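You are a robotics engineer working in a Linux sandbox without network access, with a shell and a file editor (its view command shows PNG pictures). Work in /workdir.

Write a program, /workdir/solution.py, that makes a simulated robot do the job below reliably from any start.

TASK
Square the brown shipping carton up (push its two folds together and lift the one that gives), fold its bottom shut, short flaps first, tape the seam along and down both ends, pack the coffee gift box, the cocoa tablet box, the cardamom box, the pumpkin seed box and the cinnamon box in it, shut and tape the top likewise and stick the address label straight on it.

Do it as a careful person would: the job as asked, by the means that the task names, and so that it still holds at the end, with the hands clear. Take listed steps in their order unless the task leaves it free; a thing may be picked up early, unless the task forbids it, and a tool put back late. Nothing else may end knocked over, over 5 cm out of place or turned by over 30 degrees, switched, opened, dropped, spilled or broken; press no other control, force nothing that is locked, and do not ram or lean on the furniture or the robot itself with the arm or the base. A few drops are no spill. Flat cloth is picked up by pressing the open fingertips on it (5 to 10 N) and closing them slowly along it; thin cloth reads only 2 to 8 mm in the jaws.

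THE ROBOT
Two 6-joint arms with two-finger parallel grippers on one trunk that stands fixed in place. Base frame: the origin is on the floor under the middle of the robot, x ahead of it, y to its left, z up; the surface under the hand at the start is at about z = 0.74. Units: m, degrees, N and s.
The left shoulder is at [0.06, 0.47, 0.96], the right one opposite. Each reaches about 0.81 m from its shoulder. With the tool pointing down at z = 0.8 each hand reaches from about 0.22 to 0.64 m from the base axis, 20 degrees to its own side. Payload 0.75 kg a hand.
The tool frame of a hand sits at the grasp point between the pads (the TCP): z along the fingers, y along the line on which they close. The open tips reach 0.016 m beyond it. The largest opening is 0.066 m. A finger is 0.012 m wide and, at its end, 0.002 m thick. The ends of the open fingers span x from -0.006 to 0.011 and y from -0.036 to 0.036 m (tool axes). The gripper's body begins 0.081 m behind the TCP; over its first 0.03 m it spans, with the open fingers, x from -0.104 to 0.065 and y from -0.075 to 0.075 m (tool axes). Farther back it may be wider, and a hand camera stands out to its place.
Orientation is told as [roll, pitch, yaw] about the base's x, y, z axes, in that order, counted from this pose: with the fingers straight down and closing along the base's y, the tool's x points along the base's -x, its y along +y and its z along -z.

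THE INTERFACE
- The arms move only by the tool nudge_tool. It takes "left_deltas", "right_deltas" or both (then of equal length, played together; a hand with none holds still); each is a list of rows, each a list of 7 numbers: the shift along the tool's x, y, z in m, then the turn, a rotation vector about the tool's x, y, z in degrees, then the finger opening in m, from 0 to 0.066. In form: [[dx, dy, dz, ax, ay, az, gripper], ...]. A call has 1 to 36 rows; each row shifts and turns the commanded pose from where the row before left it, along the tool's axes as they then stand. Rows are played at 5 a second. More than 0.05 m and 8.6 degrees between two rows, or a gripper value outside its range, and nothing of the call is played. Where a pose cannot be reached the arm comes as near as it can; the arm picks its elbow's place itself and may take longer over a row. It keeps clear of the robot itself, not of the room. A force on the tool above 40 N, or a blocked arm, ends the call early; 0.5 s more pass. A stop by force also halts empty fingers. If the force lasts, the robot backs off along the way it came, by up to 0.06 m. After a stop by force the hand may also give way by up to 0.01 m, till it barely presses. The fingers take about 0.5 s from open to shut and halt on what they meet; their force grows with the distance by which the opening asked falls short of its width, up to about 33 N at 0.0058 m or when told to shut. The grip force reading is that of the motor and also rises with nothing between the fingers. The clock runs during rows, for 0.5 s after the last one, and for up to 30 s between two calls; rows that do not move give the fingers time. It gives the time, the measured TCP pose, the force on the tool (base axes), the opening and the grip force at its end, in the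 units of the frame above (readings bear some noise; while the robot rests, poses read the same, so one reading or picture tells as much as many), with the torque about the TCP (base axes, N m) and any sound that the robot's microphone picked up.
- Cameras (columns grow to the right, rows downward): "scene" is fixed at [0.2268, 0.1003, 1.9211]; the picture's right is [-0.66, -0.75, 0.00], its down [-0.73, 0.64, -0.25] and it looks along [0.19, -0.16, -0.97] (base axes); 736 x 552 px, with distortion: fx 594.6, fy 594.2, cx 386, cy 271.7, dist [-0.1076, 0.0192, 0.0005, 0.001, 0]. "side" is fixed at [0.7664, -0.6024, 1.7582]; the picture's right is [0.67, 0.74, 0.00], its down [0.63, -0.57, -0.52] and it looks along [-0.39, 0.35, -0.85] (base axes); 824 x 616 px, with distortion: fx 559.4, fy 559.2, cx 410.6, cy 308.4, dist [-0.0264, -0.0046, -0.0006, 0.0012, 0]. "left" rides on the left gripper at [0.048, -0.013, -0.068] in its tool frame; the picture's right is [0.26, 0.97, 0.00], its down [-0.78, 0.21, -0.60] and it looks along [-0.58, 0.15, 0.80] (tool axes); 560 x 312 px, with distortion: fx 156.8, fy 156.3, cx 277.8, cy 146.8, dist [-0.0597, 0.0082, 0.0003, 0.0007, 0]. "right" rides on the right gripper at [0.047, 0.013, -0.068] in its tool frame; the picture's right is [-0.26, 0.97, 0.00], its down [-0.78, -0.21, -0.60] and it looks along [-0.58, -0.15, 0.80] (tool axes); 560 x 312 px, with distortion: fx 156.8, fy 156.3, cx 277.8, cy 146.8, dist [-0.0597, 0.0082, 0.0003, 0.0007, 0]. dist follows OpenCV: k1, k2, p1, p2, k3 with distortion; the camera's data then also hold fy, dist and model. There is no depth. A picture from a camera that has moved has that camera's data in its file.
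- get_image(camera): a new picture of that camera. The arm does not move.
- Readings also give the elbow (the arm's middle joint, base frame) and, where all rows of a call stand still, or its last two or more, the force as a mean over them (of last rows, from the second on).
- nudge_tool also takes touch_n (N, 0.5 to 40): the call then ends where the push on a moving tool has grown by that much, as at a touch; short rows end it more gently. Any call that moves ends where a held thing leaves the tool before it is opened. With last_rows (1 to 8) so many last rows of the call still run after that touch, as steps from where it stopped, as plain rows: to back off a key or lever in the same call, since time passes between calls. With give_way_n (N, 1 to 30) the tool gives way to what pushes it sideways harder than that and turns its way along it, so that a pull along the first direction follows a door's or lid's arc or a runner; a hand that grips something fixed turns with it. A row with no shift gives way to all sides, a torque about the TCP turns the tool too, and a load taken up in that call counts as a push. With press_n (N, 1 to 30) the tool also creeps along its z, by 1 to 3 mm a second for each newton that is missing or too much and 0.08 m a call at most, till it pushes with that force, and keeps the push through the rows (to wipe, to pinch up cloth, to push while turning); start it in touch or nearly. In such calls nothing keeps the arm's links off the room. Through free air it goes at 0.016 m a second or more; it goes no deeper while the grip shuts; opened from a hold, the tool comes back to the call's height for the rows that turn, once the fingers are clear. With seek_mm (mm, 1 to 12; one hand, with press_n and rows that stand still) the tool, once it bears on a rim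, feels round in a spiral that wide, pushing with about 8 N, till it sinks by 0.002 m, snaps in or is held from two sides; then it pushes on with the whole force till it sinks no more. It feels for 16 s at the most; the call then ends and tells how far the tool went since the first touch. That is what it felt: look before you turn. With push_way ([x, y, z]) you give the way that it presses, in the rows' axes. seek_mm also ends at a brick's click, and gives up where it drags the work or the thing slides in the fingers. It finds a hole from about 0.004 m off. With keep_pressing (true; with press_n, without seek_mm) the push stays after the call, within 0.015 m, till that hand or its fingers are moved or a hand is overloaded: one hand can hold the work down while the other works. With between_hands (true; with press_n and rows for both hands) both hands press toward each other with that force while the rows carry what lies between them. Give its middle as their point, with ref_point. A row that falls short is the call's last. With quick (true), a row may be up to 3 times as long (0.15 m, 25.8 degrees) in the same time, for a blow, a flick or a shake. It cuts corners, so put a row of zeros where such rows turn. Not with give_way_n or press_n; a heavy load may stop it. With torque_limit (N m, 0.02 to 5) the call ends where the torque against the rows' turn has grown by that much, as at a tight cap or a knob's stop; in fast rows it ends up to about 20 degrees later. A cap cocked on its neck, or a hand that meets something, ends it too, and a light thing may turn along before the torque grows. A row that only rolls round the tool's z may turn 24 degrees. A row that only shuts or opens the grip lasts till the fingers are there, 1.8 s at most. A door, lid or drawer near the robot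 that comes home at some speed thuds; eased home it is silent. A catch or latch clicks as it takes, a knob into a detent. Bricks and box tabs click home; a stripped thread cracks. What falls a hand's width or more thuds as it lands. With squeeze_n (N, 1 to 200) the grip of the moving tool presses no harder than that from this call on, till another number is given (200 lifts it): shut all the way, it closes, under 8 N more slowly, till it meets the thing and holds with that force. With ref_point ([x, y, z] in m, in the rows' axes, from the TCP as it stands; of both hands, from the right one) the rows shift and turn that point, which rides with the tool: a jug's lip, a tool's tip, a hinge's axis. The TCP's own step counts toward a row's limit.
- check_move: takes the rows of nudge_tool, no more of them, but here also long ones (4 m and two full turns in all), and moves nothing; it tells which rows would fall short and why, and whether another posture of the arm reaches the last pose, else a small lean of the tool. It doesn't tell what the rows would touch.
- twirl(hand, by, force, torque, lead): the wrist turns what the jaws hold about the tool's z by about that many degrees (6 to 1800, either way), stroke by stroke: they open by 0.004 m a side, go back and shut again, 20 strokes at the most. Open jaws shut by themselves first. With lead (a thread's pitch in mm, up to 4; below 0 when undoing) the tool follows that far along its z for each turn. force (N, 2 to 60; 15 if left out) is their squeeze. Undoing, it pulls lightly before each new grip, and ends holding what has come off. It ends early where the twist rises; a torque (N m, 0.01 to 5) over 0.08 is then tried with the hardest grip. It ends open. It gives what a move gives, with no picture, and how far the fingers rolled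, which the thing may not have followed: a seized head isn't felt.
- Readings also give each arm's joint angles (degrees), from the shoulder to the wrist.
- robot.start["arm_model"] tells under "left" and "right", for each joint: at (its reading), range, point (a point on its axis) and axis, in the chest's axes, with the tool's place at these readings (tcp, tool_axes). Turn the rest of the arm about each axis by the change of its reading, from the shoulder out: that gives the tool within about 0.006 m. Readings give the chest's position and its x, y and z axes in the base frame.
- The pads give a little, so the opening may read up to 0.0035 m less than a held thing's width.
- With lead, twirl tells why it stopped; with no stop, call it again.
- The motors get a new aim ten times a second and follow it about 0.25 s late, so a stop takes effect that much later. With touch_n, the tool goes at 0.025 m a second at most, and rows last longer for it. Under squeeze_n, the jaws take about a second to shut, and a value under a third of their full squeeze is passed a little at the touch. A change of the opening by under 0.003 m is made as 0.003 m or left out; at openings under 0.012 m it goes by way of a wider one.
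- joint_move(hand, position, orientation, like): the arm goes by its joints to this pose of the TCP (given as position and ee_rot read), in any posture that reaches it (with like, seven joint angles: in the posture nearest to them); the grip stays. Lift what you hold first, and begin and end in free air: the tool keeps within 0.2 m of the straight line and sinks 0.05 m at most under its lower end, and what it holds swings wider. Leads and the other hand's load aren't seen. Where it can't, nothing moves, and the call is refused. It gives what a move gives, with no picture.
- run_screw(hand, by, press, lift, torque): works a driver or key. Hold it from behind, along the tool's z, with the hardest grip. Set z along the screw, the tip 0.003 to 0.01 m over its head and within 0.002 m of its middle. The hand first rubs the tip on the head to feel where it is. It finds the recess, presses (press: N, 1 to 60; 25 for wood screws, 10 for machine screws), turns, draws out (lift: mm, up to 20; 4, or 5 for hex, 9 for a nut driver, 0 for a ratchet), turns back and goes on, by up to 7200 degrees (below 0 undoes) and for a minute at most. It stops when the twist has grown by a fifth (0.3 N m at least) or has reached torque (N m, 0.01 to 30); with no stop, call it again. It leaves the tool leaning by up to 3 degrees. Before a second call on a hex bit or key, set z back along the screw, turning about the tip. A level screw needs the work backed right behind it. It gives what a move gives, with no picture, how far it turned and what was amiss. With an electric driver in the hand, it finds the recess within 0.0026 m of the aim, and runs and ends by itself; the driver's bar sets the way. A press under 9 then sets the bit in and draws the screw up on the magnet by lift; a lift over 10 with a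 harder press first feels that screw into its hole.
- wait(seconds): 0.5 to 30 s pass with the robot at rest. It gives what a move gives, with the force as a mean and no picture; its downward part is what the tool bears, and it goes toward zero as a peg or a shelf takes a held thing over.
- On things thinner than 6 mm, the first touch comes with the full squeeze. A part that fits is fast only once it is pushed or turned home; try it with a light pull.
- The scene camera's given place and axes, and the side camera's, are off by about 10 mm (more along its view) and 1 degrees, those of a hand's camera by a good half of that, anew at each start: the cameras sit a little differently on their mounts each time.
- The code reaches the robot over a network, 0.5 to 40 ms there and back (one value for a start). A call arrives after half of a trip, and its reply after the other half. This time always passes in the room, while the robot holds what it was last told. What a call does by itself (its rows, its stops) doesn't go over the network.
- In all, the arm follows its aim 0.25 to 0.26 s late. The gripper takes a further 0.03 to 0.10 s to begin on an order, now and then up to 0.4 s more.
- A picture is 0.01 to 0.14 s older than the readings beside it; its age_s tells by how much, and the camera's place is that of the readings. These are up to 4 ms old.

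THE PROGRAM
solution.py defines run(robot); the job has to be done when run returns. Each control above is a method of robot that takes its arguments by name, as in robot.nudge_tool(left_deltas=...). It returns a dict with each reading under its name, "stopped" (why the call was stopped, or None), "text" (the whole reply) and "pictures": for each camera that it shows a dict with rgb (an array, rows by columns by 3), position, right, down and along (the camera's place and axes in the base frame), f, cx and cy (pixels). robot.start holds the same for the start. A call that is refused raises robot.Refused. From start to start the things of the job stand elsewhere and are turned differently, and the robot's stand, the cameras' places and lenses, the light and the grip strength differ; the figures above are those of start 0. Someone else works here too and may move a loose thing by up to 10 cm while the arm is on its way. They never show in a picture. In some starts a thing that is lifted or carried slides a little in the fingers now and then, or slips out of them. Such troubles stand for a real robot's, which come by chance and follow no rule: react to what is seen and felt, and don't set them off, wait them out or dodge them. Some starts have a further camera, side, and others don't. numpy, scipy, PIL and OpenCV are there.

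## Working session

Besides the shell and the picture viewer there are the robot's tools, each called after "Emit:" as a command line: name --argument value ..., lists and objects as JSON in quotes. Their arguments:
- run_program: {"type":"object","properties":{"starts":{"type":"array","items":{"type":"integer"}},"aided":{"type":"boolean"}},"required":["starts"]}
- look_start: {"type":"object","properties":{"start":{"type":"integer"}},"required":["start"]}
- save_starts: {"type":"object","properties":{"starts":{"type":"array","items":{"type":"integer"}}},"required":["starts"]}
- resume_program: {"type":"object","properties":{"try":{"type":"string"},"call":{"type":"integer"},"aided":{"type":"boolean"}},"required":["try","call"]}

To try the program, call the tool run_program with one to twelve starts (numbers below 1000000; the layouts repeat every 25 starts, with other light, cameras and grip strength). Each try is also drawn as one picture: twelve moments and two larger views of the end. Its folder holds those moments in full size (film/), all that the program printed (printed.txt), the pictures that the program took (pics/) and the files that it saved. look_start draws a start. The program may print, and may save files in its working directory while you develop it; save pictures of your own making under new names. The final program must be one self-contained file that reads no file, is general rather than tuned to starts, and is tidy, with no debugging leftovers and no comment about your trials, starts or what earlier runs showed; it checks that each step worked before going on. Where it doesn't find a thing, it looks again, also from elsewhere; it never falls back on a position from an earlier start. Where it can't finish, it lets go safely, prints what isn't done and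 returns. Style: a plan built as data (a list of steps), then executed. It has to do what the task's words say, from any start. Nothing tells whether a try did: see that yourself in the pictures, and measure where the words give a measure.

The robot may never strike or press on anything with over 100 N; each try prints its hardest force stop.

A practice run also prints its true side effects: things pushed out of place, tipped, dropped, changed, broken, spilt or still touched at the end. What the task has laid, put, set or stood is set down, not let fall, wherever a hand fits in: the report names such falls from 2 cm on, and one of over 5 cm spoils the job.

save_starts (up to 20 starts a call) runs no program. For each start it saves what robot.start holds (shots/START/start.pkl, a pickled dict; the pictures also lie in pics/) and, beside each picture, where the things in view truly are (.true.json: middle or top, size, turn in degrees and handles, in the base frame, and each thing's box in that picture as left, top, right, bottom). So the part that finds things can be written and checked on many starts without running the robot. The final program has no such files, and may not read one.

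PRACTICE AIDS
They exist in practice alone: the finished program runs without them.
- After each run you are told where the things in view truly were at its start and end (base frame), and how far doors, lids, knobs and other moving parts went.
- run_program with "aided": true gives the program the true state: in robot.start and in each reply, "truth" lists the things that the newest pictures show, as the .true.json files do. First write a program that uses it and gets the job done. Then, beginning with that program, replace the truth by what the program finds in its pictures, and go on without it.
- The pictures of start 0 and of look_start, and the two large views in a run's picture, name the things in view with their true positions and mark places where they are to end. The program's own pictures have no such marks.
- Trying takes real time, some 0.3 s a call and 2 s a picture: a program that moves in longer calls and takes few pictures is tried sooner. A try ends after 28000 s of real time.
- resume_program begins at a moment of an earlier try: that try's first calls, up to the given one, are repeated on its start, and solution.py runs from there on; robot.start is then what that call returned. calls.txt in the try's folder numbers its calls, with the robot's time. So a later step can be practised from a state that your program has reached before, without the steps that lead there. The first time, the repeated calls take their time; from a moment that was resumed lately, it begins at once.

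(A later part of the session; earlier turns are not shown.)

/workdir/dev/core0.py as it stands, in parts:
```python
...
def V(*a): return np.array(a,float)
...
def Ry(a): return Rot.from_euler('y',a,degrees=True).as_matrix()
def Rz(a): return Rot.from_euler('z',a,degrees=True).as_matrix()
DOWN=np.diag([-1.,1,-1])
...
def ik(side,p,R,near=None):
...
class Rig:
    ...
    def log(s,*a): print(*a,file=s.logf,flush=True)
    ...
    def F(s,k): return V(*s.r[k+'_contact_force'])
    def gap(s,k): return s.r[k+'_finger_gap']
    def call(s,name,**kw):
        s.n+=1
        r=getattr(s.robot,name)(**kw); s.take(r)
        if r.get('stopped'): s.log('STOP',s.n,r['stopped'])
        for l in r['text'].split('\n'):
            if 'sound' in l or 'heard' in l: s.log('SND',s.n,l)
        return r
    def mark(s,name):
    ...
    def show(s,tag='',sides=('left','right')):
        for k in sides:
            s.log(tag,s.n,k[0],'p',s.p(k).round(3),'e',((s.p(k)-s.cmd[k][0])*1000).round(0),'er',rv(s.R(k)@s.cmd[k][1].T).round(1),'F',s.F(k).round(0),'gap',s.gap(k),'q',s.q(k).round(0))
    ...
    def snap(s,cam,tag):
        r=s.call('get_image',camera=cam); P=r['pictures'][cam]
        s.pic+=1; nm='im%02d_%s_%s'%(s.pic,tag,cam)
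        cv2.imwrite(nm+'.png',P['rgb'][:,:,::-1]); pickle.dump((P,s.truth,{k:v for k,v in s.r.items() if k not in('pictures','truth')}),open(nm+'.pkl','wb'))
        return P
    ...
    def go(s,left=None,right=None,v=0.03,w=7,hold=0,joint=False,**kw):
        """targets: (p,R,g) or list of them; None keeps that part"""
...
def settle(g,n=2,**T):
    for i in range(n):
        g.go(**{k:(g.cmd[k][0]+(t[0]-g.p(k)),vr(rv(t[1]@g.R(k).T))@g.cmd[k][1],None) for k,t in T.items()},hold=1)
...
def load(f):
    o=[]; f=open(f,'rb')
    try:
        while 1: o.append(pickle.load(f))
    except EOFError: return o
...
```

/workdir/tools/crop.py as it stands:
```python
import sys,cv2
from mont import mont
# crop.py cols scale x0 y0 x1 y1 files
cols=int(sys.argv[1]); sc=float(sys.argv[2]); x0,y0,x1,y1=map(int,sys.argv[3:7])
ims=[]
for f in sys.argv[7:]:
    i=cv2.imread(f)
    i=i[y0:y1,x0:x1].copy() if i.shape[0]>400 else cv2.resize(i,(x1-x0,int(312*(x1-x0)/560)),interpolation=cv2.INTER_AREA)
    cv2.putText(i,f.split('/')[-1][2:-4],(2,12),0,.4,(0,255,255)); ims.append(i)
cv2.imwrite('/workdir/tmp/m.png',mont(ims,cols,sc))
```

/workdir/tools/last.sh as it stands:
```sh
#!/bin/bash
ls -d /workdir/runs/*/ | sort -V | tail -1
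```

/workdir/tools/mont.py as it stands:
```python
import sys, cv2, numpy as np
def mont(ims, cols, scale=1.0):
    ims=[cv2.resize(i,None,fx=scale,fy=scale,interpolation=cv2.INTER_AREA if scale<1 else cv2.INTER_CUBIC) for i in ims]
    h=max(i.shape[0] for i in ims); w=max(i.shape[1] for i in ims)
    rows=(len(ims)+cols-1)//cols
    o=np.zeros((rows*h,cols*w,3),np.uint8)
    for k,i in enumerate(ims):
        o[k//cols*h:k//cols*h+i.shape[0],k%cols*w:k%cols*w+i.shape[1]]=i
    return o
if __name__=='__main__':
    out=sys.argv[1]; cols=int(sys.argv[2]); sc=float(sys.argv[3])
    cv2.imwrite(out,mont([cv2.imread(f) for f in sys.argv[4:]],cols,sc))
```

```bash
cd /workdir; python3 -c "
import json
for c in ('scene','side'):
  for t in json.load(open('shots/0/pics/000_%s.true.json'%c))['things']: 
    if c=='side' and ('tape' in t['name'] or 'label' in t['name'] or t['name'].endswith('carton') or 'inside' in t['name'] or 'right bottom' in t['name']): print(t)
" | cut -c1-700; ls runs/*/im*.png | head -80
```

```text
{'name': 'brown shipping carton inside', 'top': [0.425, -0.035, 0.828], 'size': [0.228, 0.158], 'yaw': -90.0}
{'name': 'address label', 'centre': [0.58, 0.21, 0.815], 'size': [0.076, 0.114, 0.0], 'yaw': -90.0, 'tilt': 0, 'foot_top_z': [0.814, 0.816], 'box': [602, 238, 668, 291]}
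{'name': 'brown shipping carton right bottom flap', 'centre': [0.38, -0.24, 0.745], 'handles': [[0.345, -0.213, 0.744]], 'moves': 'turns', 'axis': [0.0, 1.0, -0.03], 'pivot': [0.423, -0.24, 0.745], 'now': -0.0, 'shut_open': [90.0, 0.0], 'box': [366, 355, 391, 382]}
runs/004_start0/im01_a_scene.png
runs/004_start0/im02_a_side.png
runs/004_start0/im03_gun0_right.png
runs/004_start0/im04_gun1_right.png
runs/004_start0/im05_gun2_right.png
runs/004_start0/im06_gun3_right.png
runs/004_start0/im07_gun4_right.png
runs/004_start0/im08_lab0_left.png
runs/004_start0/im09_lab1_left.png
runs/004_start0/im10_lab2_left.png
runs/005_start0/im01_a_left.png
runs/005_start0/im02_a_right.png
runs/005_start0/im03_a_side.png
runs/005_start0/im04_b_side.png
runs/005_start0/im05_b_side.png
runs/005_start0/im06_b_side.png
runs/005_start0/im07_b_side.png
runs/005_start0/im08_b_side.png
runs/005_start0/im09_c_side.png
runs/005_start0/im10_c_side.png
runs/006_start0/im01_a_scene.png
runs/007_start0/im01_a_scene.png
runs/008_start0/im01_a_scene.png
runs/008_start0/im02_90_side.png
runs/008_start0/im03_90_scene.png
runs/008_start0/im04_e_side.png
runs/008_start0/im05_e_scene.png
runs/009_start0/im01_a_scene.png
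runs/009_start0/im02_90_side.png
runs/009_start0/im03_90_scene.png
runs/009_start0/im04_e_side.png
runs/009_start0/im05_e_scene.png
runs/010_start0/im01_a_scene.png
runs/011_start8/im01_a_scene.png
runs/012_start8/im01_a_scene.png
runs/012_start8/im02_90_side.png
runs/012_start8/im03_90_scene.png
runs/012_start8/im04_e_side.png
runs/012_start8/im05_e_scene.png
runs/013_start0/im01_x_side.png
runs/013_start0/im02_xc_side.png
runs/014_start0/im01_y_side.png
runs/014_start0/im02_y2_side.png
runs/014_start0/im03_x2_side.png
runs/014_start0/im04_z_side.png
runs/015_start8/im01_a_side.png
runs/015_start8/im02_e_side.png
```

```bash
cd /workdir; python3 -c "
import json,glob
for f in ('shots/0/pics/000_right.true.json','shots/8/pics/000_side.true.json','shots/8/pics/000_scene.true.json'):
  for t in json.load(open(f))['things']: 
    if 'tape' in t['name']: print(f,t)
" | cut -c1-700; python3 tools/mont.py tmp/m.png 2 1.5 runs/004_start0/im0[3-6]*.png
```

```text
(no output)
```

View /workdir/tmp/m.png

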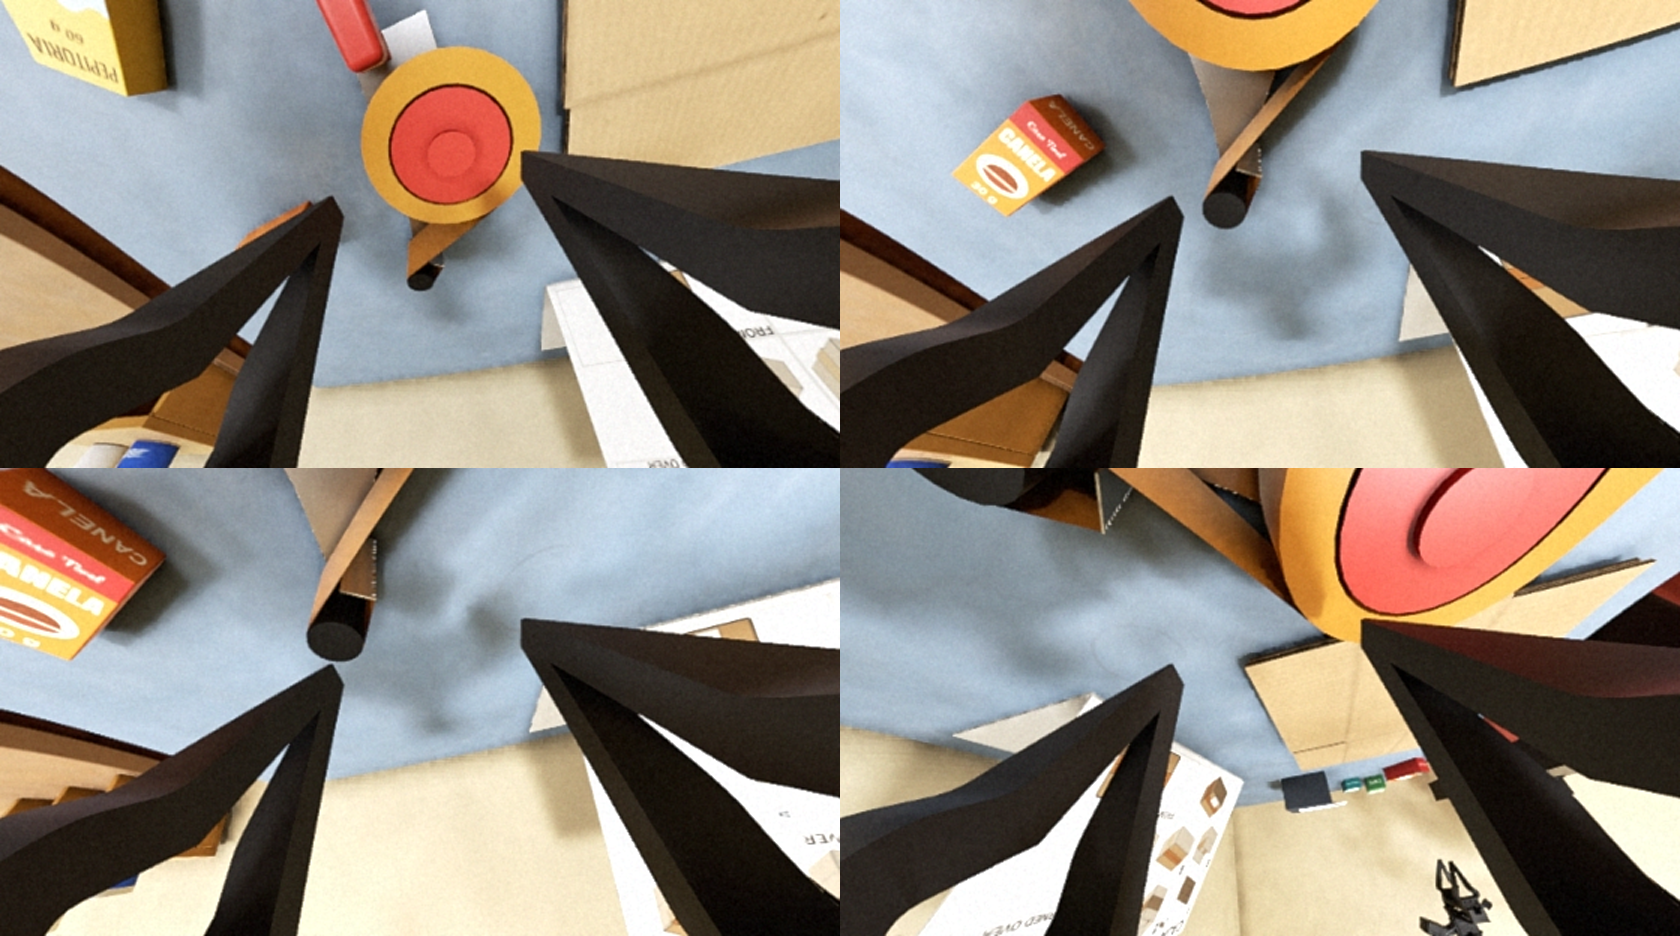

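```bash
cd /workdir; python3 -c "
import json,glob,pickle
for f in glob.glob('shots/0/pics/*.true.json'):
  print(f,[t['name'].replace('brown shipping ','') for t in json.load(open(f))['things'] if 'carton' not in t['name']])
P,T,r=pickle.load(open('runs/004_start0/im03_gun0_right.pkl','rb'))[:3]
print(T.keys() if isinstance(T,dict) else [t['name'] for t in T])
print([v for k,v in T.items() if 'carton' not in k] if isinstance(T,dict) else '')
" | cut -c1-1500
```

```text
shots/0/pics/000_side.true.json ['coffee gift box', 'cocoa tablet box', 'cardamom box', 'pumpkin seed box', 'cinnamon box', 'address label']
shots/0/pics/000_scene.true.json ['coffee gift box', 'cocoa tablet box', 'cardamom box', 'pumpkin seed box', 'cinnamon box', 'address label']
shots/0/pics/000_right.true.json ['coffee gift box', 'cocoa tablet box', 'cardamom box', 'pumpkin seed box', 'cinnamon box', 'address label']
shots/0/pics/000_left.true.json ['coffee gift box', 'cocoa tablet box', 'cardamom box', 'pumpkin seed box', 'cinnamon box', 'address label']
dict_keys(['coffee gift box', 'carton inside', 'cocoa tablet box', 'cardamom box', 'pumpkin seed box', 'cinnamon box', 'address label', 'red tape gun', 'carton right wall', 'carton right top flap', 'carton back wall', 'carton right bottom flap', 'carton back top flap', 'carton back bottom flap', 'carton front top flap', 'label feeder'])
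[{'name': 'coffee gift box', 'centre': [0.403, 0.417, 0.76], 'size': [0.054, 0.1, 0.04], 'yaw': -174.0, 'tilt': 0, 'foot_top_z': [0.74, 0.78]}, {'name': 'cocoa tablet box', 'centre': [0.345, 0.258, 0.758], 'size': [0.052, 0.095, 0.036], 'yaw': -48.0, 'tilt': 0, 'foot_top_z': [0.74, 0.776]}, {'name': 'cardamom box', 'centre': [0.481, 0.371, 0.755], 'size': [0.046, 0.07, 0.03], 'yaw': 174.0, 'tilt': 0, 'foot_top_z': [0.74, 0.77]}, {'name': 'pumpkin seed box', 'centre': [0.378, -0.599, 0.756], 'size': [0.048, 0.075, 0.032], 'yaw': -132.0, 'tilt': 0, 'foot_top_z': [0.74, 0.772]}, {'name': 'cinnamon box', 'centre': [0.569, -0.592, 0.754], 'size': [0.04, 0.09, 0.028], 'yaw': 11.0, 'tilt': 0, 'foot_top_z': [0.74, 0.768]}, {'name': 'address label', 'centre': [0.58, 0.21, 0.815], 'size': [0.076, 0.114, 0.0], 'yaw': -90.0, 'tilt': 0, 'foot_top_z': [0.814, 0.816]}, {'name': 'red tape gun', 'centre': [0.479, -0.428, 0.769], 'size': [0.307, 0.125, 0.058], 'yaw': 5.0, 'tilt': 0, 'foot_top_z': [0.74, 0.798], 'handles': [[0.387, -0.453, 0.769]]}, {'name': 'label feeder', 'centre': [0.606, 0.21, 0.777], 'size': [0.12, 0.118, 0.075], 'yaw': -90.0, 'tilt': 0, 'foot_top_z': [0.74, 0.815]}]
```

```bash
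cd /workdir; cat > solution.py <<'E'
import sys; sys.path.insert(0,'/workdir/dev')
from core0 import *
def gun(g,tag):
    t=g.truth.get('red tape gun'); g.log(tag,t and {k:v for k,v in t.items() if k not in('name','box')})
def run(robot):
    g=Rig(robot)
    g.go(left=(V(.3,.35,1.0),DOWN),right=(V(.40,-.45,.92),DOWN),joint=True); g.snap('side','a'); gun(g,'start')
    t=g.truth['red tape gun']; M=Rz(t['yaw']); h=V(*t['handles'][0]); R=M@DOWN
    p=h+M@V(.045,0,0)
    T=(V(p[0],p[1],.82),R,.05); g.go(right=T,hold=1); settle(g,2,right=T); g.show('above',['right'])
    g.go(right=(g.cmd['right'][0]+V(0,0,-.05),None),v=.01,hold=1); T=(V(p[0],p[1],.766),R); settle(g,2,right=T); g.show('down',['right'])
    g.snap('right','down')
    g.go(right=(None,None,0),hold=4); g.show('shut',['right']); gun(g,'shut'); g.log(g.r['right_grip_force'])
    g.snap('right','shut')
    for i in range(4):
        g.go(right=(g.cmd['right'][0]+V(0,0,.03),None),v=.01,hold=2); g.show('lift',['right']); gun(g,'lift')
    g.snap('right','up'); g.snap('side','up')
    g.call('wait',seconds=10); gun(g,'10s'); g.log(g.r['text'])
E
```

```text
(no output)
```

Emit:
run_program --starts '[0]' --aided true

```text
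start 0: the program ran to its end; ended at 29 s after 18 calls; force stops 0; side effects: enc gun is still touched; picture: runs/016_start0/film.png
truly, at the start (base frame, m): coffee gift box middle [0.403, 0.417, 0.76], turned -174.0 degrees; brown shipping carton inside top [0.425, -0.035, 0.828], turned -90.0 degrees; cocoa tablet box middle [0.345, 0.258, 0.758], turned -48.0 degrees; cardamom box middle [0.481, 0.371, 0.755], turned 174.0 degrees; pumpkin seed box middle [0.378, -0.599, 0.756], turned -132.0 degrees; cinnamon box middle [0.569, -0.592, 0.754], turned 11.0 degrees; address label middle [0.58, 0.21, 0.815], turned -90.0 degrees; brown shipping carton back bottom flap middle [0.376, -0.205, 0.752], turned to 0.0 degrees (shut 90.0, open 0.0); brown shipping carton left bottom flap middle [0.38, 0.0, 0.749], turned to 0.0 degrees (shut 90.0, open 0.0); brown shipping carton right bottom flap middle [0.38, -0.24, 0.745], turned to -0.0 degrees (shut 90.0, open 0.0); brown shipping carton back wall middle [0.47, -0.205, 0.752], turned to 178.0 degrees (shut 90.0, open 0.0); brown shipping carton right wall middle [0.47, -0.24, 0.745], turned to 2.0 degrees (shut 90.0, open 0.0); brown shipping carton front bottom flap middle [0.376, -0.035, 0.742], turned to 0.0 degrees (shut 90.0, open 0.0); brown shipping carton left wall middle [0.47, 0.0, 0.749], turned to 2.0 degrees (shut 90.0, open 0.0); brown shipping carton back top flap middle [0.564, -0.205, 0.752], turned to 0.0 degrees (shut 90.0, open 0.0); brown shipping carton right top flap middle [0.56, -0.24, 0.745], turned to -0.0 degrees (shut 90.0, open 0.0)
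truly, at the end (base frame, m): coffee gift box middle [0.403, 0.417, 0.76], turned -174.0 degrees; brown shipping carton inside top [0.425, -0.035, 0.828], turned -90.0 degrees; cocoa tablet box middle [0.345, 0.258, 0.758], turned -48.0 degrees; cardamom box middle [0.481, 0.371, 0.755], turned 174.0 degrees; pumpkin seed box middle [0.378, -0.599, 0.756], turned -132.0 degrees; cinnamon box middle [0.569, -0.592, 0.754], turned 11.0 degrees; address label middle [0.58, 0.21, 0.815], turned -90.0 degrees; red tape gun middle [0.47, -0.432, 0.843], turned 2.0 degrees; brown shipping carton right bottom flap middle [0.38, -0.24, 0.745], turned to -0.0 degrees (shut 90.0, open 0.0); brown shipping carton right wall middle [0.47, -0.24, 0.745], turned to 2.0 degrees (shut 90.0, open 0.0); brown shipping carton back bottom flap middle [0.376, -0.205, 0.752], turned to 0.0 degrees (shut 90.0, open 0.0); brown shipping carton back wall middle [0.47, -0.205, 0.752], turned to 178.0 degrees (shut 90.0, open 0.0); brown shipping carton right top flap middle [0.56, -0.24, 0.745], turned to -0.0 degrees (shut 90.0, open 0.0); brown shipping carton back top flap middle [0.564, -0.205, 0.752], turned to 0.0 degrees (shut 90.0, open 0.0); label feeder middle [0.606, 0.21, 0.777], turned -90.0 degrees; brown shipping carton left bottom flap middle [0.38, 0.0, 0.749], turned to 0.0 degrees (shut 90.0, open 0.0)
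truly, parts that move: brown shipping carton back bottom flap turns from 90 (shut) to 0 (open) degrees: 0 at the start, 0 to 0 on the way, 0 at the end; brown shipping carton left bottom flap turns from 90 (shut) to 0 (open) degrees: 0 at the start, 0 to 0 on the way, 0 at the end; brown shipping carton right bottom flap turns from 90 (shut) to 0 (open) degrees: -0 at the start, -0 to -0 on the way, -0 at the end; brown shipping carton back wall turns from 90 (shut) to 0 (open) degrees: 178 at the start, 178 to 178 on the way, 178 at the end; brown shipping carton right wall turns from 90 (shut) to 0 (open) degrees: 2 at the start, 2 to 2 on the way, 2 at the end; brown shipping carton front bottom flap turns from 90 (shut) to 0 (open) degrees: 0 at the start, 0 to 0 on the way, 0 at the end; brown shipping carton left wall turns from 90 (shut) to 0 (open) degrees: 2 at the start, 2 to 2 on the way, 2 at the end; brown shipping carton back top flap turns from 90 (shut) to 0 (open) degrees: 0 at the start, 0 to 0 on the way, 0 at the end
```

```bash
cd /workdir; d=$(tools/last.sh); cut -c1-220 $d/log.txt; python3 tools/mont.py tmp/m.png 2 1 $d/im0[2-5]*.png
```

```text
start {'centre': [0.479, -0.428, 0.769], 'size': [0.307, 0.125, 0.058], 'yaw': 5.0, 'tilt': 0, 'foot_top_z': [0.74, 0.798], 'handles': [[0.387, -0.453, 0.769]]}
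above 5 r p [ 0.433 -0.449  0.82 ] e [-2.  3.  1.] er [0.9 0.1 0. ] F [-9. -1.  1.] gap 0.05 q [  3.  19. 114.  -0.  47.  -2.]
down 8 r p [ 0.43  -0.45   0.764] e [3. 3. 3.] er [ 0.7 -0.3 -0.1] F [ 5. -0.  2.] gap 0.05 q [  3.  27. 116.  -0.  38.  -2.]
shut 10 r p [ 0.43  -0.45   0.763] e [3. 3. 2.] er [ 0.8 -0.5 -0. ] F [ 7. -1.  7.] gap 0.022 q [  3.  27. 116.  -0.  38.  -2.]
shut {'centre': [0.479, -0.428, 0.769], 'size': [0.307, 0.125, 0.058], 'yaw': 5.0, 'tilt': 0, 'foot_top_z': [0.74, 0.798], 'handles': [[0.387, -0.453, 0.769]]}
32.6
lift 12 r p [ 0.42  -0.45   0.778] e [ -7.   2. -12.] er [ 0.6  2.1 -0. ] F [  4.   1. -10.] gap 0.0217 q [  3.  24. 116.  -0.  42.  -2.]
lift {'centre': [0.471, -0.43, 0.78], 'size': [0.307, 0.125, 0.058], 'yaw': 3.0, 'tilt': 4, 'foot_top_z': [0.739, 0.821], 'handles': [[0.378, -0.452, 0.787]]}
lift 13 r p [ 0.417 -0.451  0.807] e [-10.   2. -14.] er [ 0.6  2.5 -0. ] F [ -1.   0. -10.] gap 0.0217 q [  3.  20. 116.  -0.  47.  -2.]
lift {'centre': [0.468, -0.431, 0.8], 'size': [0.307, 0.125, 0.058], 'yaw': 2.0, 'tilt': 13, 'foot_top_z': [0.736, 0.864], 'handles': [[0.378, -0.452, 0.821]]}
lift 14 r p [ 0.418 -0.451  0.837] e [ -9.   2. -13.] er [ 0.5  2.4 -0. ] F [ -0.  -0. -11.] gap 0.0217 q [  3.  16. 114.  -0.  52.  -2.]
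lift {'centre': [0.469, -0.431, 0.821], 'size': [0.307, 0.125, 0.058], 'yaw': 2.0, 'tilt': 22, 'foot_top_z': [0.735, 0.907], 'handles': [[0.383, -0.452, 0.856]]}
lift 15 r p [ 0.419 -0.451  0.866] e [ -8.   1. -14.] er [ 0.5  2.4 -0. ] F [ -2.   0. -10.] gap 0.0217 q [  3.  13. 112.  -0.  58.  -2.]
lift {'centre': [0.468, -0.432, 0.841], 'size': [0.307, 0.125, 0.058], 'yaw': 2.0, 'tilt': 32, 'foot_top_z': [0.734, 0.947], 'handles': [[0.389, -0.452, 0.89]]}
10s {'centre': [0.47, -0.432, 0.843], 'size': [0.307, 0.125, 0.058], 'yaw': 2.0, 'tilt': 33, 'foot_top_z': [0.734, 0.951], 'handles': [[0.393, -0.452, 0.894]]}
time_s: 29.4
left_position: [0.2986, 0.3489, 0.9988]
left_ee_rot: [-0.3, 0.3, 0.2]
left_contact_force: [3.7, -2.7, -1.3]
left_mean force: [3.5, -2.14, -0.38]
left_ft_torque: [0.01, 0.04, 0.08]
left_finger_gap: 0.0661
left_grip_force: 0.0
left_joint angles: [26.6, -15.8, 0.0, 118.6, 0.4, 77.4, 26.7]
left_elbow: [0.0381, 0.481, 1.2651]
right_position: [0.4219, -0.4511, 0.8696]
right_ee_rot: [-0.1, 2.5, 5.0]
right_contact_force: [2.5, 1.8, -8.0]
right_mean force: [1.36, 0.58, -9.17]
right_ft_torque: [-0.06, 0.11, -0.02]
right_finger_gap: 0.0217
right_grip_force: 32.8
right_joint angles: [3.0, 12.7, 0.0, 111.9, -0.2, 57.9, -1.9]
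right_elbow: [0.1839, -0.4631, 1.2401]
chest position: [0.0001, -0.0, 0.9599]
chest axes: [[1.0, 0.0, -0.0001], [0.0, 1.0, 0.0001], [0.0001, -0.0001, 1.0]]
```

View /workdir/tmp/m.png

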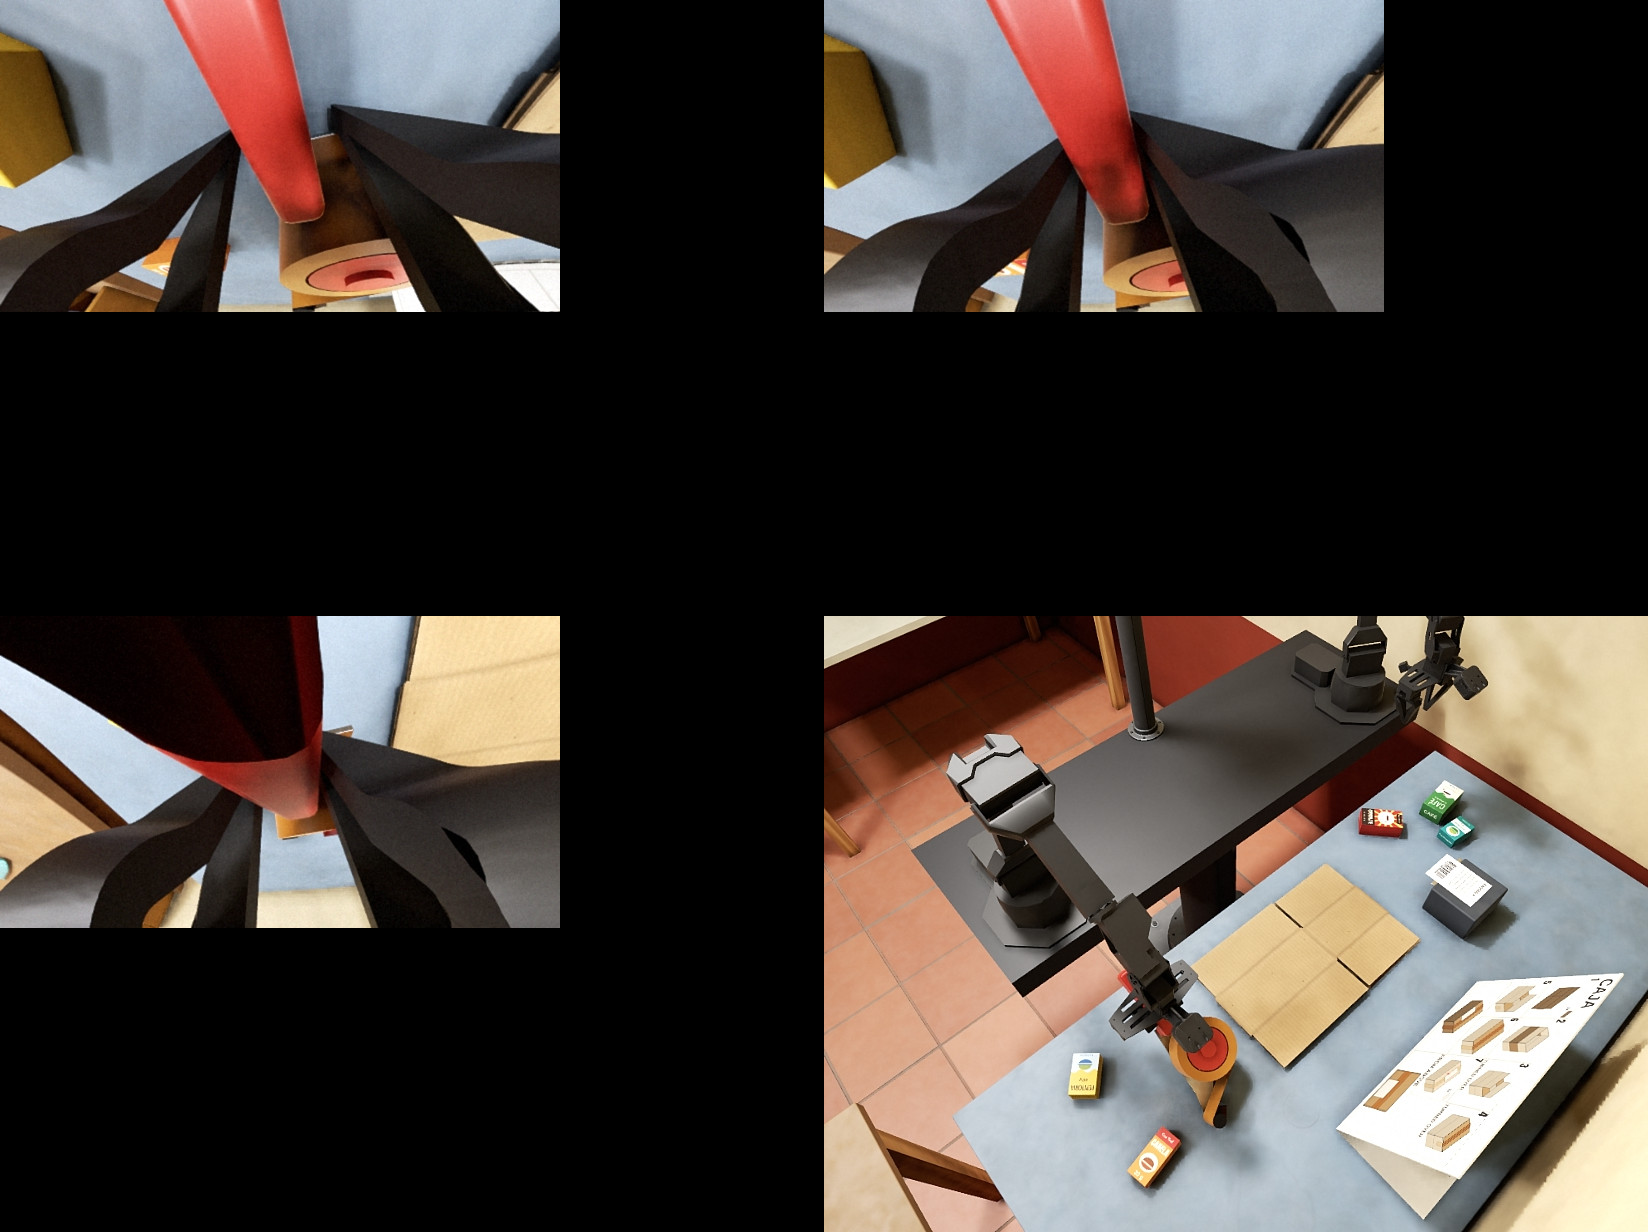

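```bash
cd /workdir; cat >> dev/truth.py <<'E'
def gun_truth(T):
    t=T.get('red tape gun')
    if not t: return None
    c=np.array(t['centre']); h=np.array(t['handles'][0]); return dict(c=c,h=h,d=(c-h)/np.linalg.norm(c-h),tilt=t['tilt'],yaw=t['yaw'],z=t['foot_top_z'])
E
cat > solution.py <<'E'
import sys; sys.path.insert(0,'/workdir/dev')
from core0 import *
def gun(g,tag):
    t=gun_truth(g.truth)
    if t:
        R=g.R('right'); d=R.T@t['d']; h=R.T@(t['h']-g.p('right'))
        g.log(tag,g.n,'tilt',t['tilt'],'yaw',t['yaw'],'z',t['z'],'beta %.1f'%np.degrees(np.arctan2(d[2],abs(d[0]))),'inpl %.1f'%np.degrees(np.arcsin(d[1])),'h',(h*1000).round(0),'gap',g.gap('right'),'F',g.F('right').round(0))
def run(robot):
    g=Rig(robot)
    g.go(left=(V(.3,.35,1.0),DOWN),right=(V(.40,-.45,.92),DOWN),joint=True); g.snap('side','a'); gun(g,'start')
    t=g.truth['red tape gun']; M=Rz(t['yaw']); h=V(*t['handles'][0]); R=M@Ry(-45)@DOWN
    p=h+M@V(.012,0,0)
    T=(V(p[0],p[1],.82),R,.05); g.go(right=T,hold=1); settle(g,2,right=T); g.show('above',['right'])
    g.go(right=(g.cmd['right'][0]+V(0,0,-.05),None),v=.01,hold=1); T=(V(p[0],p[1],.767),R); settle(g,2,right=T); g.show('down',['right'])
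    g.go(right=(None,None,0),hold=4); g.show('shut',['right']); gun(g,'shut'); g.log(g.r['right_grip_force'])
    g.snap('right','shut')
    p0=g.cmd['right'][0]
    for z in (.03,.06,.1,.15,.2,.25,.3,.33):
        g.go(right=(p0+V(z*.2,0,z),None),v=.01,hold=2); gun(g,'lift%.2f'%z)
    g.snap('right','up'); g.snap('side','up')
    g.call('wait',seconds=10); gun(g,'10s'); g.show('hang',['right'])
    for b in (30,15,0,-10):
        g.go(right=(None,M@Ry(-b)@DOWN),w=3,hold=3); gun(g,'b%d'%b)
    g.snap('right','vert'); g.snap('side','vert')
    for b in (0,15,30,45):
        g.go(right=(None,M@Ry(-b)@DOWN),w=3,hold=3); gun(g,'b%d'%b)
E
```

```text
(no output)
```

Emit:
run_program --starts '[0]' --aided true

```text
start 0: the program crashed; ended at 7 s after 6 calls; force stops 0; side effects: none; picture: runs/017_start0/film.png
truly, at the start (base frame, m): coffee gift box middle [0.403, 0.417, 0.76], turned -174.0 degrees; brown shipping carton inside top [0.425, -0.035, 0.828], turned -90.0 degrees; cocoa tablet box middle [0.345, 0.258, 0.758], turned -48.0 degrees; cardamom box middle [0.481, 0.371, 0.755], turned 174.0 degrees; pumpkin seed box middle [0.378, -0.599, 0.756], turned -132.0 degrees; cinnamon box middle [0.569, -0.592, 0.754], turned 11.0 degrees; address label middle [0.58, 0.21, 0.815], turned -90.0 degrees; brown shipping carton back bottom flap middle [0.376, -0.205, 0.752], turned to 0.0 degrees (shut 90.0, open 0.0); brown shipping carton left bottom flap middle [0.38, 0.0, 0.749], turned to 0.0 degrees (shut 90.0, open 0.0); brown shipping carton right bottom flap middle [0.38, -0.24, 0.745], turned to -0.0 degrees (shut 90.0, open 0.0); brown shipping carton back wall middle [0.47, -0.205, 0.752], turned to 178.0 degrees (shut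 90.0, open 0.0); brown shipping carton right wall middle [0.47, -0.24, 0.745], turned to 2.0 degrees (shut 90.0, open 0.0); brown shipping carton front bottom flap middle [0.376, -0.035, 0.742], turned to 0.0 degrees (shut 90.0, open 0.0); brown shipping carton left wall middle [0.47, 0.0, 0.749], turned to 2.0 degrees (shut 90.0, open 0.0); brown shipping carton back top flap middle [0.564, -0.205, 0.752], turned to 0.0 degrees (shut 90.0, open 0.0); brown shipping carton right top flap middle [0.56, -0.24, 0.745], turned to -0.0 degrees (shut 90.0, open 0.0)
truly, at the end (base frame, m): coffee gift box middle [0.403, 0.417, 0.76], turned -174.0 degrees; brown shipping carton inside top [0.425, -0.035, 0.828], turned -90.0 degrees; cocoa tablet box middle [0.345, 0.258, 0.758], turned -48.0 degrees; cardamom box middle [0.481, 0.371, 0.755], turned 174.0 degrees; pumpkin seed box middle [0.378, -0.599, 0.756], turned -132.0 degrees; cinnamon box middle [0.569, -0.592, 0.754], turned 11.0 degrees; address label middle [0.58, 0.21, 0.815], turned -90.0 degrees; red tape gun middle [0.479, -0.428, 0.769], turned 5.0 degrees; brown shipping carton right bottom flap middle [0.38, -0.24, 0.745], turned to -0.0 degrees (shut 90.0, open 0.0); brown shipping carton right wall middle [0.47, -0.24, 0.745], turned to 2.0 degrees (shut 90.0, open 0.0); brown shipping carton back bottom flap middle [0.376, -0.205, 0.752], turned to 0.0 degrees (shut 90.0, open 0.0); brown shipping carton back wall middle [0.47, -0.205, 0.752], turned to 178.0 degrees (shut 90.0, open 0.0); brown shipping carton right top flap middle [0.56, -0.24, 0.745], turned to -0.0 degrees (shut 90.0, open 0.0); brown shipping carton back top flap middle [0.564, -0.205, 0.752], turned to 0.0 degrees (shut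 90.0, open 0.0); label feeder middle [0.606, 0.21, 0.777], turned -90.0 degrees; brown shipping carton front bottom flap middle [0.376, -0.035, 0.742], turned to 0.0 degrees (shut 90.0, open 0.0)
truly, parts that move: brown shipping carton back bottom flap turns from 90 (shut) to 0 (open) degrees: 0 at the start, 0 to 0 on the way, 0 at the end; brown shipping carton left bottom flap turns from 90 (shut) to 0 (open) degrees: 0 at the start, 0 to 0 on the way, 0 at the end; brown shipping carton right bottom flap turns from 90 (shut) to 0 (open) degrees: -0 at the start, -0 to -0 on the way, -0 at the end; brown shipping carton back wall turns from 90 (shut) to 0 (open) degrees: 178 at the start, 178 to 178 on the way, 178 at the end; brown shipping carton right wall turns from 90 (shut) to 0 (open) degrees: 2 at the start, 2 to 2 on the way, 2 at the end; brown shipping carton front bottom flap turns from 90 (shut) to 0 (open) degrees: 0 at the start, 0 to 0 on the way, 0 at the end; brown shipping carton left wall turns from 90 (shut) to 0 (open) degrees: 2 at the start, 2 to 2 on the way, 2 at the end; brown shipping carton back top flap turns from 90 (shut) to 0 (open) degrees: 0 at the start, 0 to 0 on the way, 0 at the end
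Traceback (most recent call last):
  File "solution.py", line 14, in run
    g.go(right=(g.cmd['right'][0]+V(0,0,-.05),None),v=.01,hold=1); T=(V(p[0],p[1],.767),R); settle(g,2,right=T); g.show('down',['right'])
                                                                                            ~~~~~~^^^^^^^^^^^^^
  File "/workdir/dev/core0.py", line 124, in settle
    g.go(**{k:(g.cmd[k][0]+(t[0]-g.p(k)),vr(rv(t[1]@g.R(k).T))@g.cmd[k][1],None) for k,t in T.items()},hold=1)
    ~~~~^^^^^^^^^^^^^^^^^^^^^^^^^^^^^^^^^^^^^^^^^^^^^^^^^^^^^^^^^^^^^^^^^^^^^^^^^^^^^^^^^^^^^^^^^^^^^^^^^^^^^^
  File "/workdir/dev/core0.py", line 118, in go
    if not ok(q,0): raise RuntimeError('unreach %s %s %s'%(k,paths[k][-1][0],q))
                    ^^^^^^^^^^^^^^^^^^^^^^^^^^^^^^^^^^^^^^^^^^^^^^^^^^^^^^^^^^^^
RuntimeError: unreach right [ 0.3912 -0.4593  0.6791] [  -4.4744   71.6859  140.502   -10.8114 -102.8315   -9.2313]
```

```bash
cd /workdir; d=$(tools/last.sh); cut -c1-220 $d/log.txt; python3 tools/crop.py 3 1 200 220 560 560 $d/im0[2-6]*.png
```

```text
start 2 tilt 0 yaw 5.0 z [0.74, 0.798] beta -0.9 inpl 15.3 h [ 10.  -8. 147.] gap 0.0661 F [10.  2.  1.]
above 5 r p [ 0.402 -0.449  0.851] e [11. 10. 94.] er [ 0.3 33.8 -4.4] F [ 2. -3.  2.] gap 0.05 q [  3.  -0. 145.  29.   2. -29.][ WARN:0@0.008] global loadsave.cpp:275 findDecoder imread_('/workdir/runs/017_start0//im0[2-6]*.png'): can't open/read file: check file path/integrity
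Traceback (most recent call last):
  File "/workdir/tools/crop.py", line 8, in <module>
    i=i[y0:y1,x0:x1].copy() if i.shape[0]>400 else cv2.resize(i,(x1-x0,int(312*(x1-x0)/560)),interpolation=cv2.INTER_AREA)
                               ^^^^^^^
AttributeError: 'NoneType' object has no attribute 'shape'
```

View /workdir/tmp/m.png

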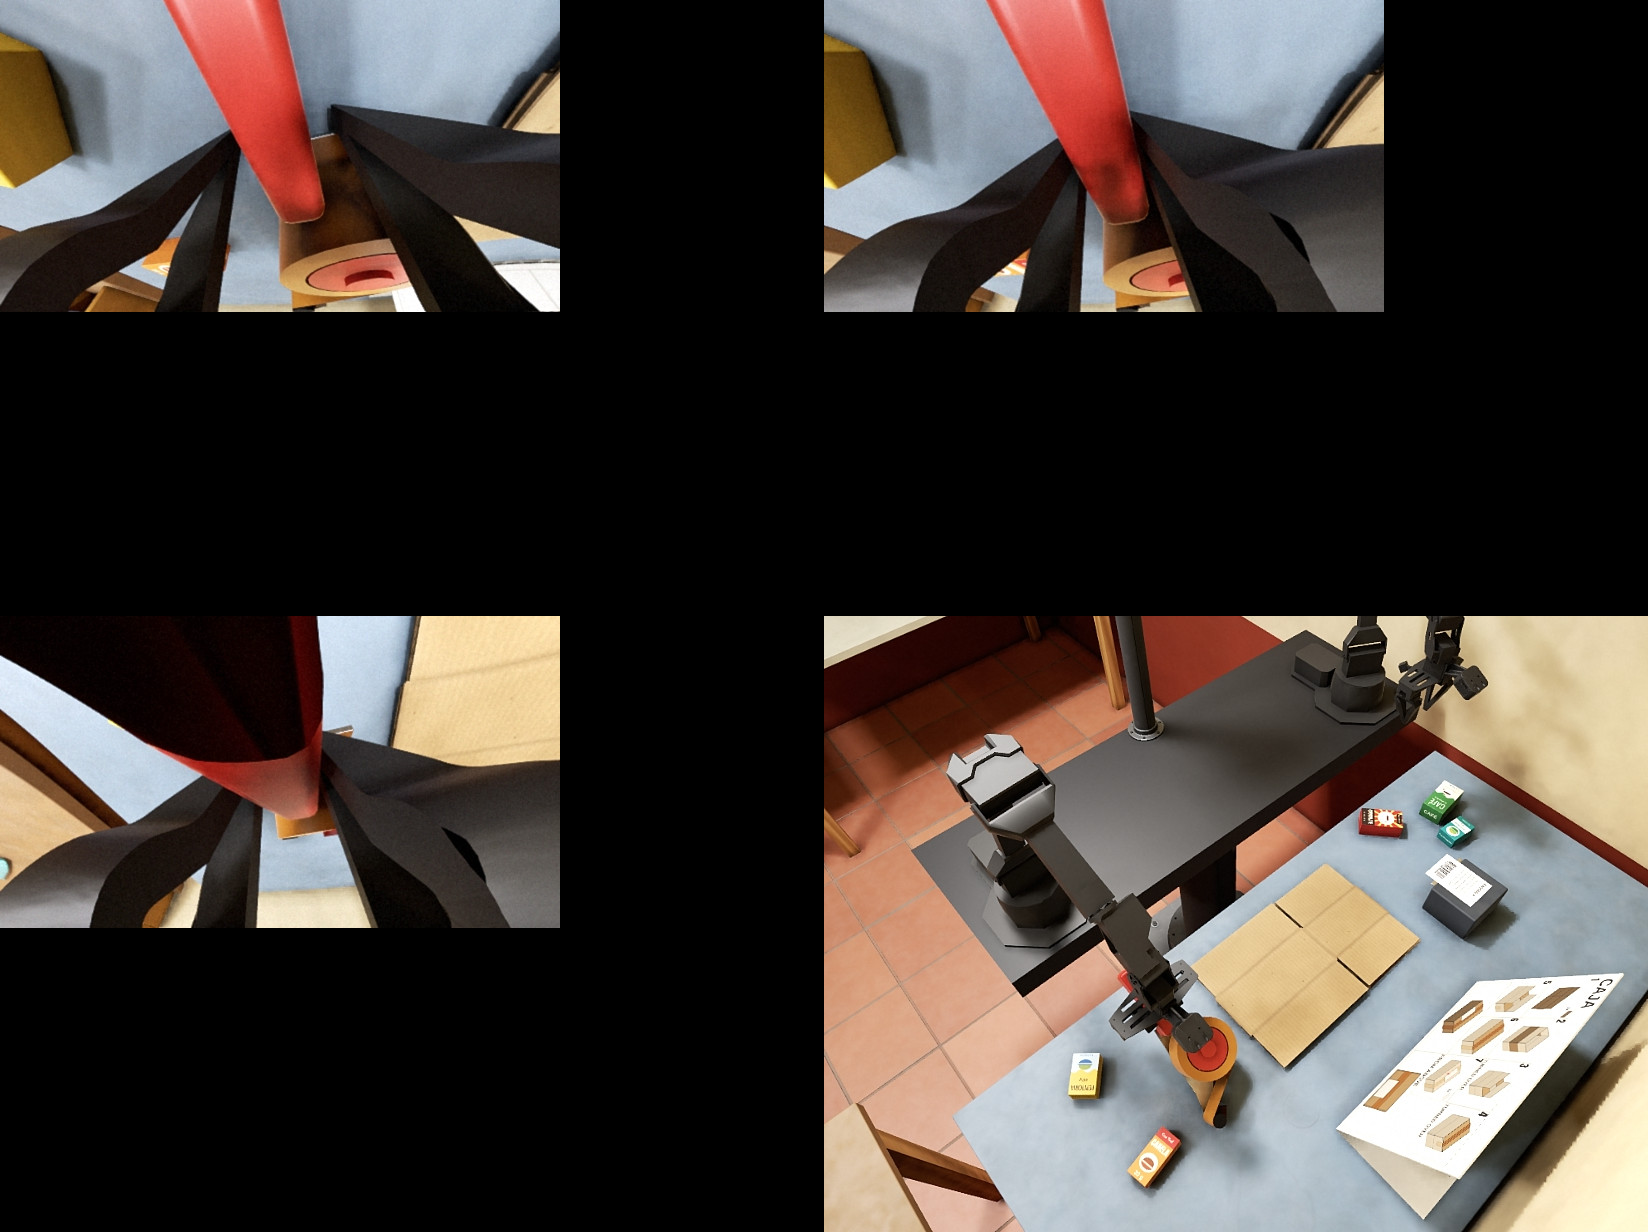

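```bash
cd /workdir; python3 -c "
import sys; sys.path.insert(0,'dev')
from core0 import *
for c,r in load('runs/017_start0/data.pkl'):
    print(c['right'][0],ik('right',*c['right'][:2]).round(0),r['right_joint angles'],r['stopped'],[l for l in r['text'].split('\n') if not l.startswith(('left_','right_','chest','time'))])
"
```

```text
[ 0.4  -0.45  0.92] [  3.   3. 115.   0.  63.   3.] [3.7, 3.7, 0.0, 114.1, 0.6, 63.3, 3.4] None ["left joints allow a turn about the tool's z of: [200.0, -140.0]", "right joints allow a turn about the tool's z of: [170.0, -170.0]"]
[ 0.399 -0.452  0.82 ] [  2.   9. 153.  -5. -27.   2.] [2.9, -0.7, 0.0, 144.4, 23.4, 3.1, -23.5] None ["right hand out of reach, approached as far as the arm can: row 6 (row 6: the arm can't take that pose from this posture; short by 0.013 m and 6.0 degrees)", "right joints allow a turn about the tool's z of: [230.0, -160.0]"]
[ 0.3952 -0.4555  0.7879] [ -0.  28. 157.  -5. -61.  -2.] [2.9, -0.6, 0.0, 144.8, 26.7, 2.2, -26.6] None ["right hand out of reach, approached as far as the arm can: row 1 (row 1: the arm can't take that pose from this posture; short by 0.015 m and 6.0 degrees)", "right joints allow a turn about the tool's z of: [240.0, -160.0]"]
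[ 0.3919 -0.4586  0.7564] [ -3.  50. 154.  -9. -91.  -7.] [2.9, -0.5, 0.0, 144.9, 29.4, 2.1, -29.3] None ["right hand out of reach, approached as far as the arm can: row 1 (row 1: the arm can't take that pose from this posture; short by 0.015 m and 5.0 degrees)", "right joints allow a turn about the tool's z of: [270.0, -160.0]"]
[ 0.3919 -0.4586  0.7064] [ -3.  63. 146.  -9. -96.  -7.] [3.0, -0.4, 0.0, 145.3, 31.6, 1.3, -31.4] None ["right hand out of reach, approached as far as the arm can: row 1 (row 1: the arm can't take that pose from this posture; short by 0.007 m and 0.0 degrees)", "right joints allow a turn about the tool's z of: [290.0, -180.0]"]
```

```bash
cd /workdir; python3 - <<'E'
s=open('dev/core0.py').read()
s=s.replace("""            if 'sound' in l or 'heard' in l: s.log('SND',s.n,l)""","""            if 'sound' in l or 'heard' in l: s.log('SND',s.n,l)
            if 'out of reach' in l: s.log('REACH',s.n,l[:200])""")
open('dev/core0.py','w').write(s)
E
cat > solution.py <<'E'
import sys; sys.path.insert(0,'/workdir/dev')
from core0 import *
def gun(g,tag):
    t=gun_truth(g.truth)
    if t:
        R=g.R('right'); d=R.T@t['d']; h=R.T@(t['h']-g.p('right'))
        g.log(tag,g.n,'tilt',t['tilt'],'yaw',t['yaw'],'z',t['z'],'beta %.1f'%np.degrees(np.arctan2(d[2],-d[0])),'inpl %.1f'%np.degrees(np.arcsin(d[1])),'h',(h*1000).round(0),'gap',g.gap('right'),'F',g.F('right').round(0))
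def run(robot):
    g=Rig(robot)
    g.go(left=(V(.3,.35,1.0),DOWN),right=(V(.40,-.45,.92),DOWN),joint=True); g.snap('side','a'); gun(g,'start')
    t=g.truth['red tape gun']; M=Rz(t['yaw']); h=V(*t['handles'][0]); R=M@DOWN
    p=h+M@V(.010,0,0)
    T=(V(p[0],p[1],.82),R,.05); g.go(right=T,hold=1); settle(g,2,right=T); g.show('above',['right'])
    g.go(right=(g.cmd['right'][0]+V(0,0,-.05),None),v=.01,hold=1); T=(V(p[0],p[1],.769),R); settle(g,2,right=T); g.show('down',['right'])
    g.go(right=(None,None,0),hold=4); g.show('shut',['right']); gun(g,'shut'); g.log(g.r['right_grip_force'])
    p0=g.cmd['right'][0]
    for z in (.03,.06,.1,.15,.2,.25,.3):
        g.go(right=(p0+V(z*z*1.2,0,z),None),v=.01,hold=2); gun(g,'lift%.2f'%z)
    g.snap('right','up'); g.snap('side','up')
    g.call('wait',seconds=10); gun(g,'10s'); g.show('hang',['right'])
    for b in (10,20,30,40):
        g.go(right=(None,M@Ry(-b)@DOWN),w=3,hold=3); gun(g,'b%d'%b)
    g.snap('right','vert'); g.snap('side','vert')
    for b in (30,15,0,-10):
        g.go(right=(None,M@Ry(-b)@DOWN),w=3,hold=3); gun(g,'b%d'%b)
E
```

```text
(no output)
```

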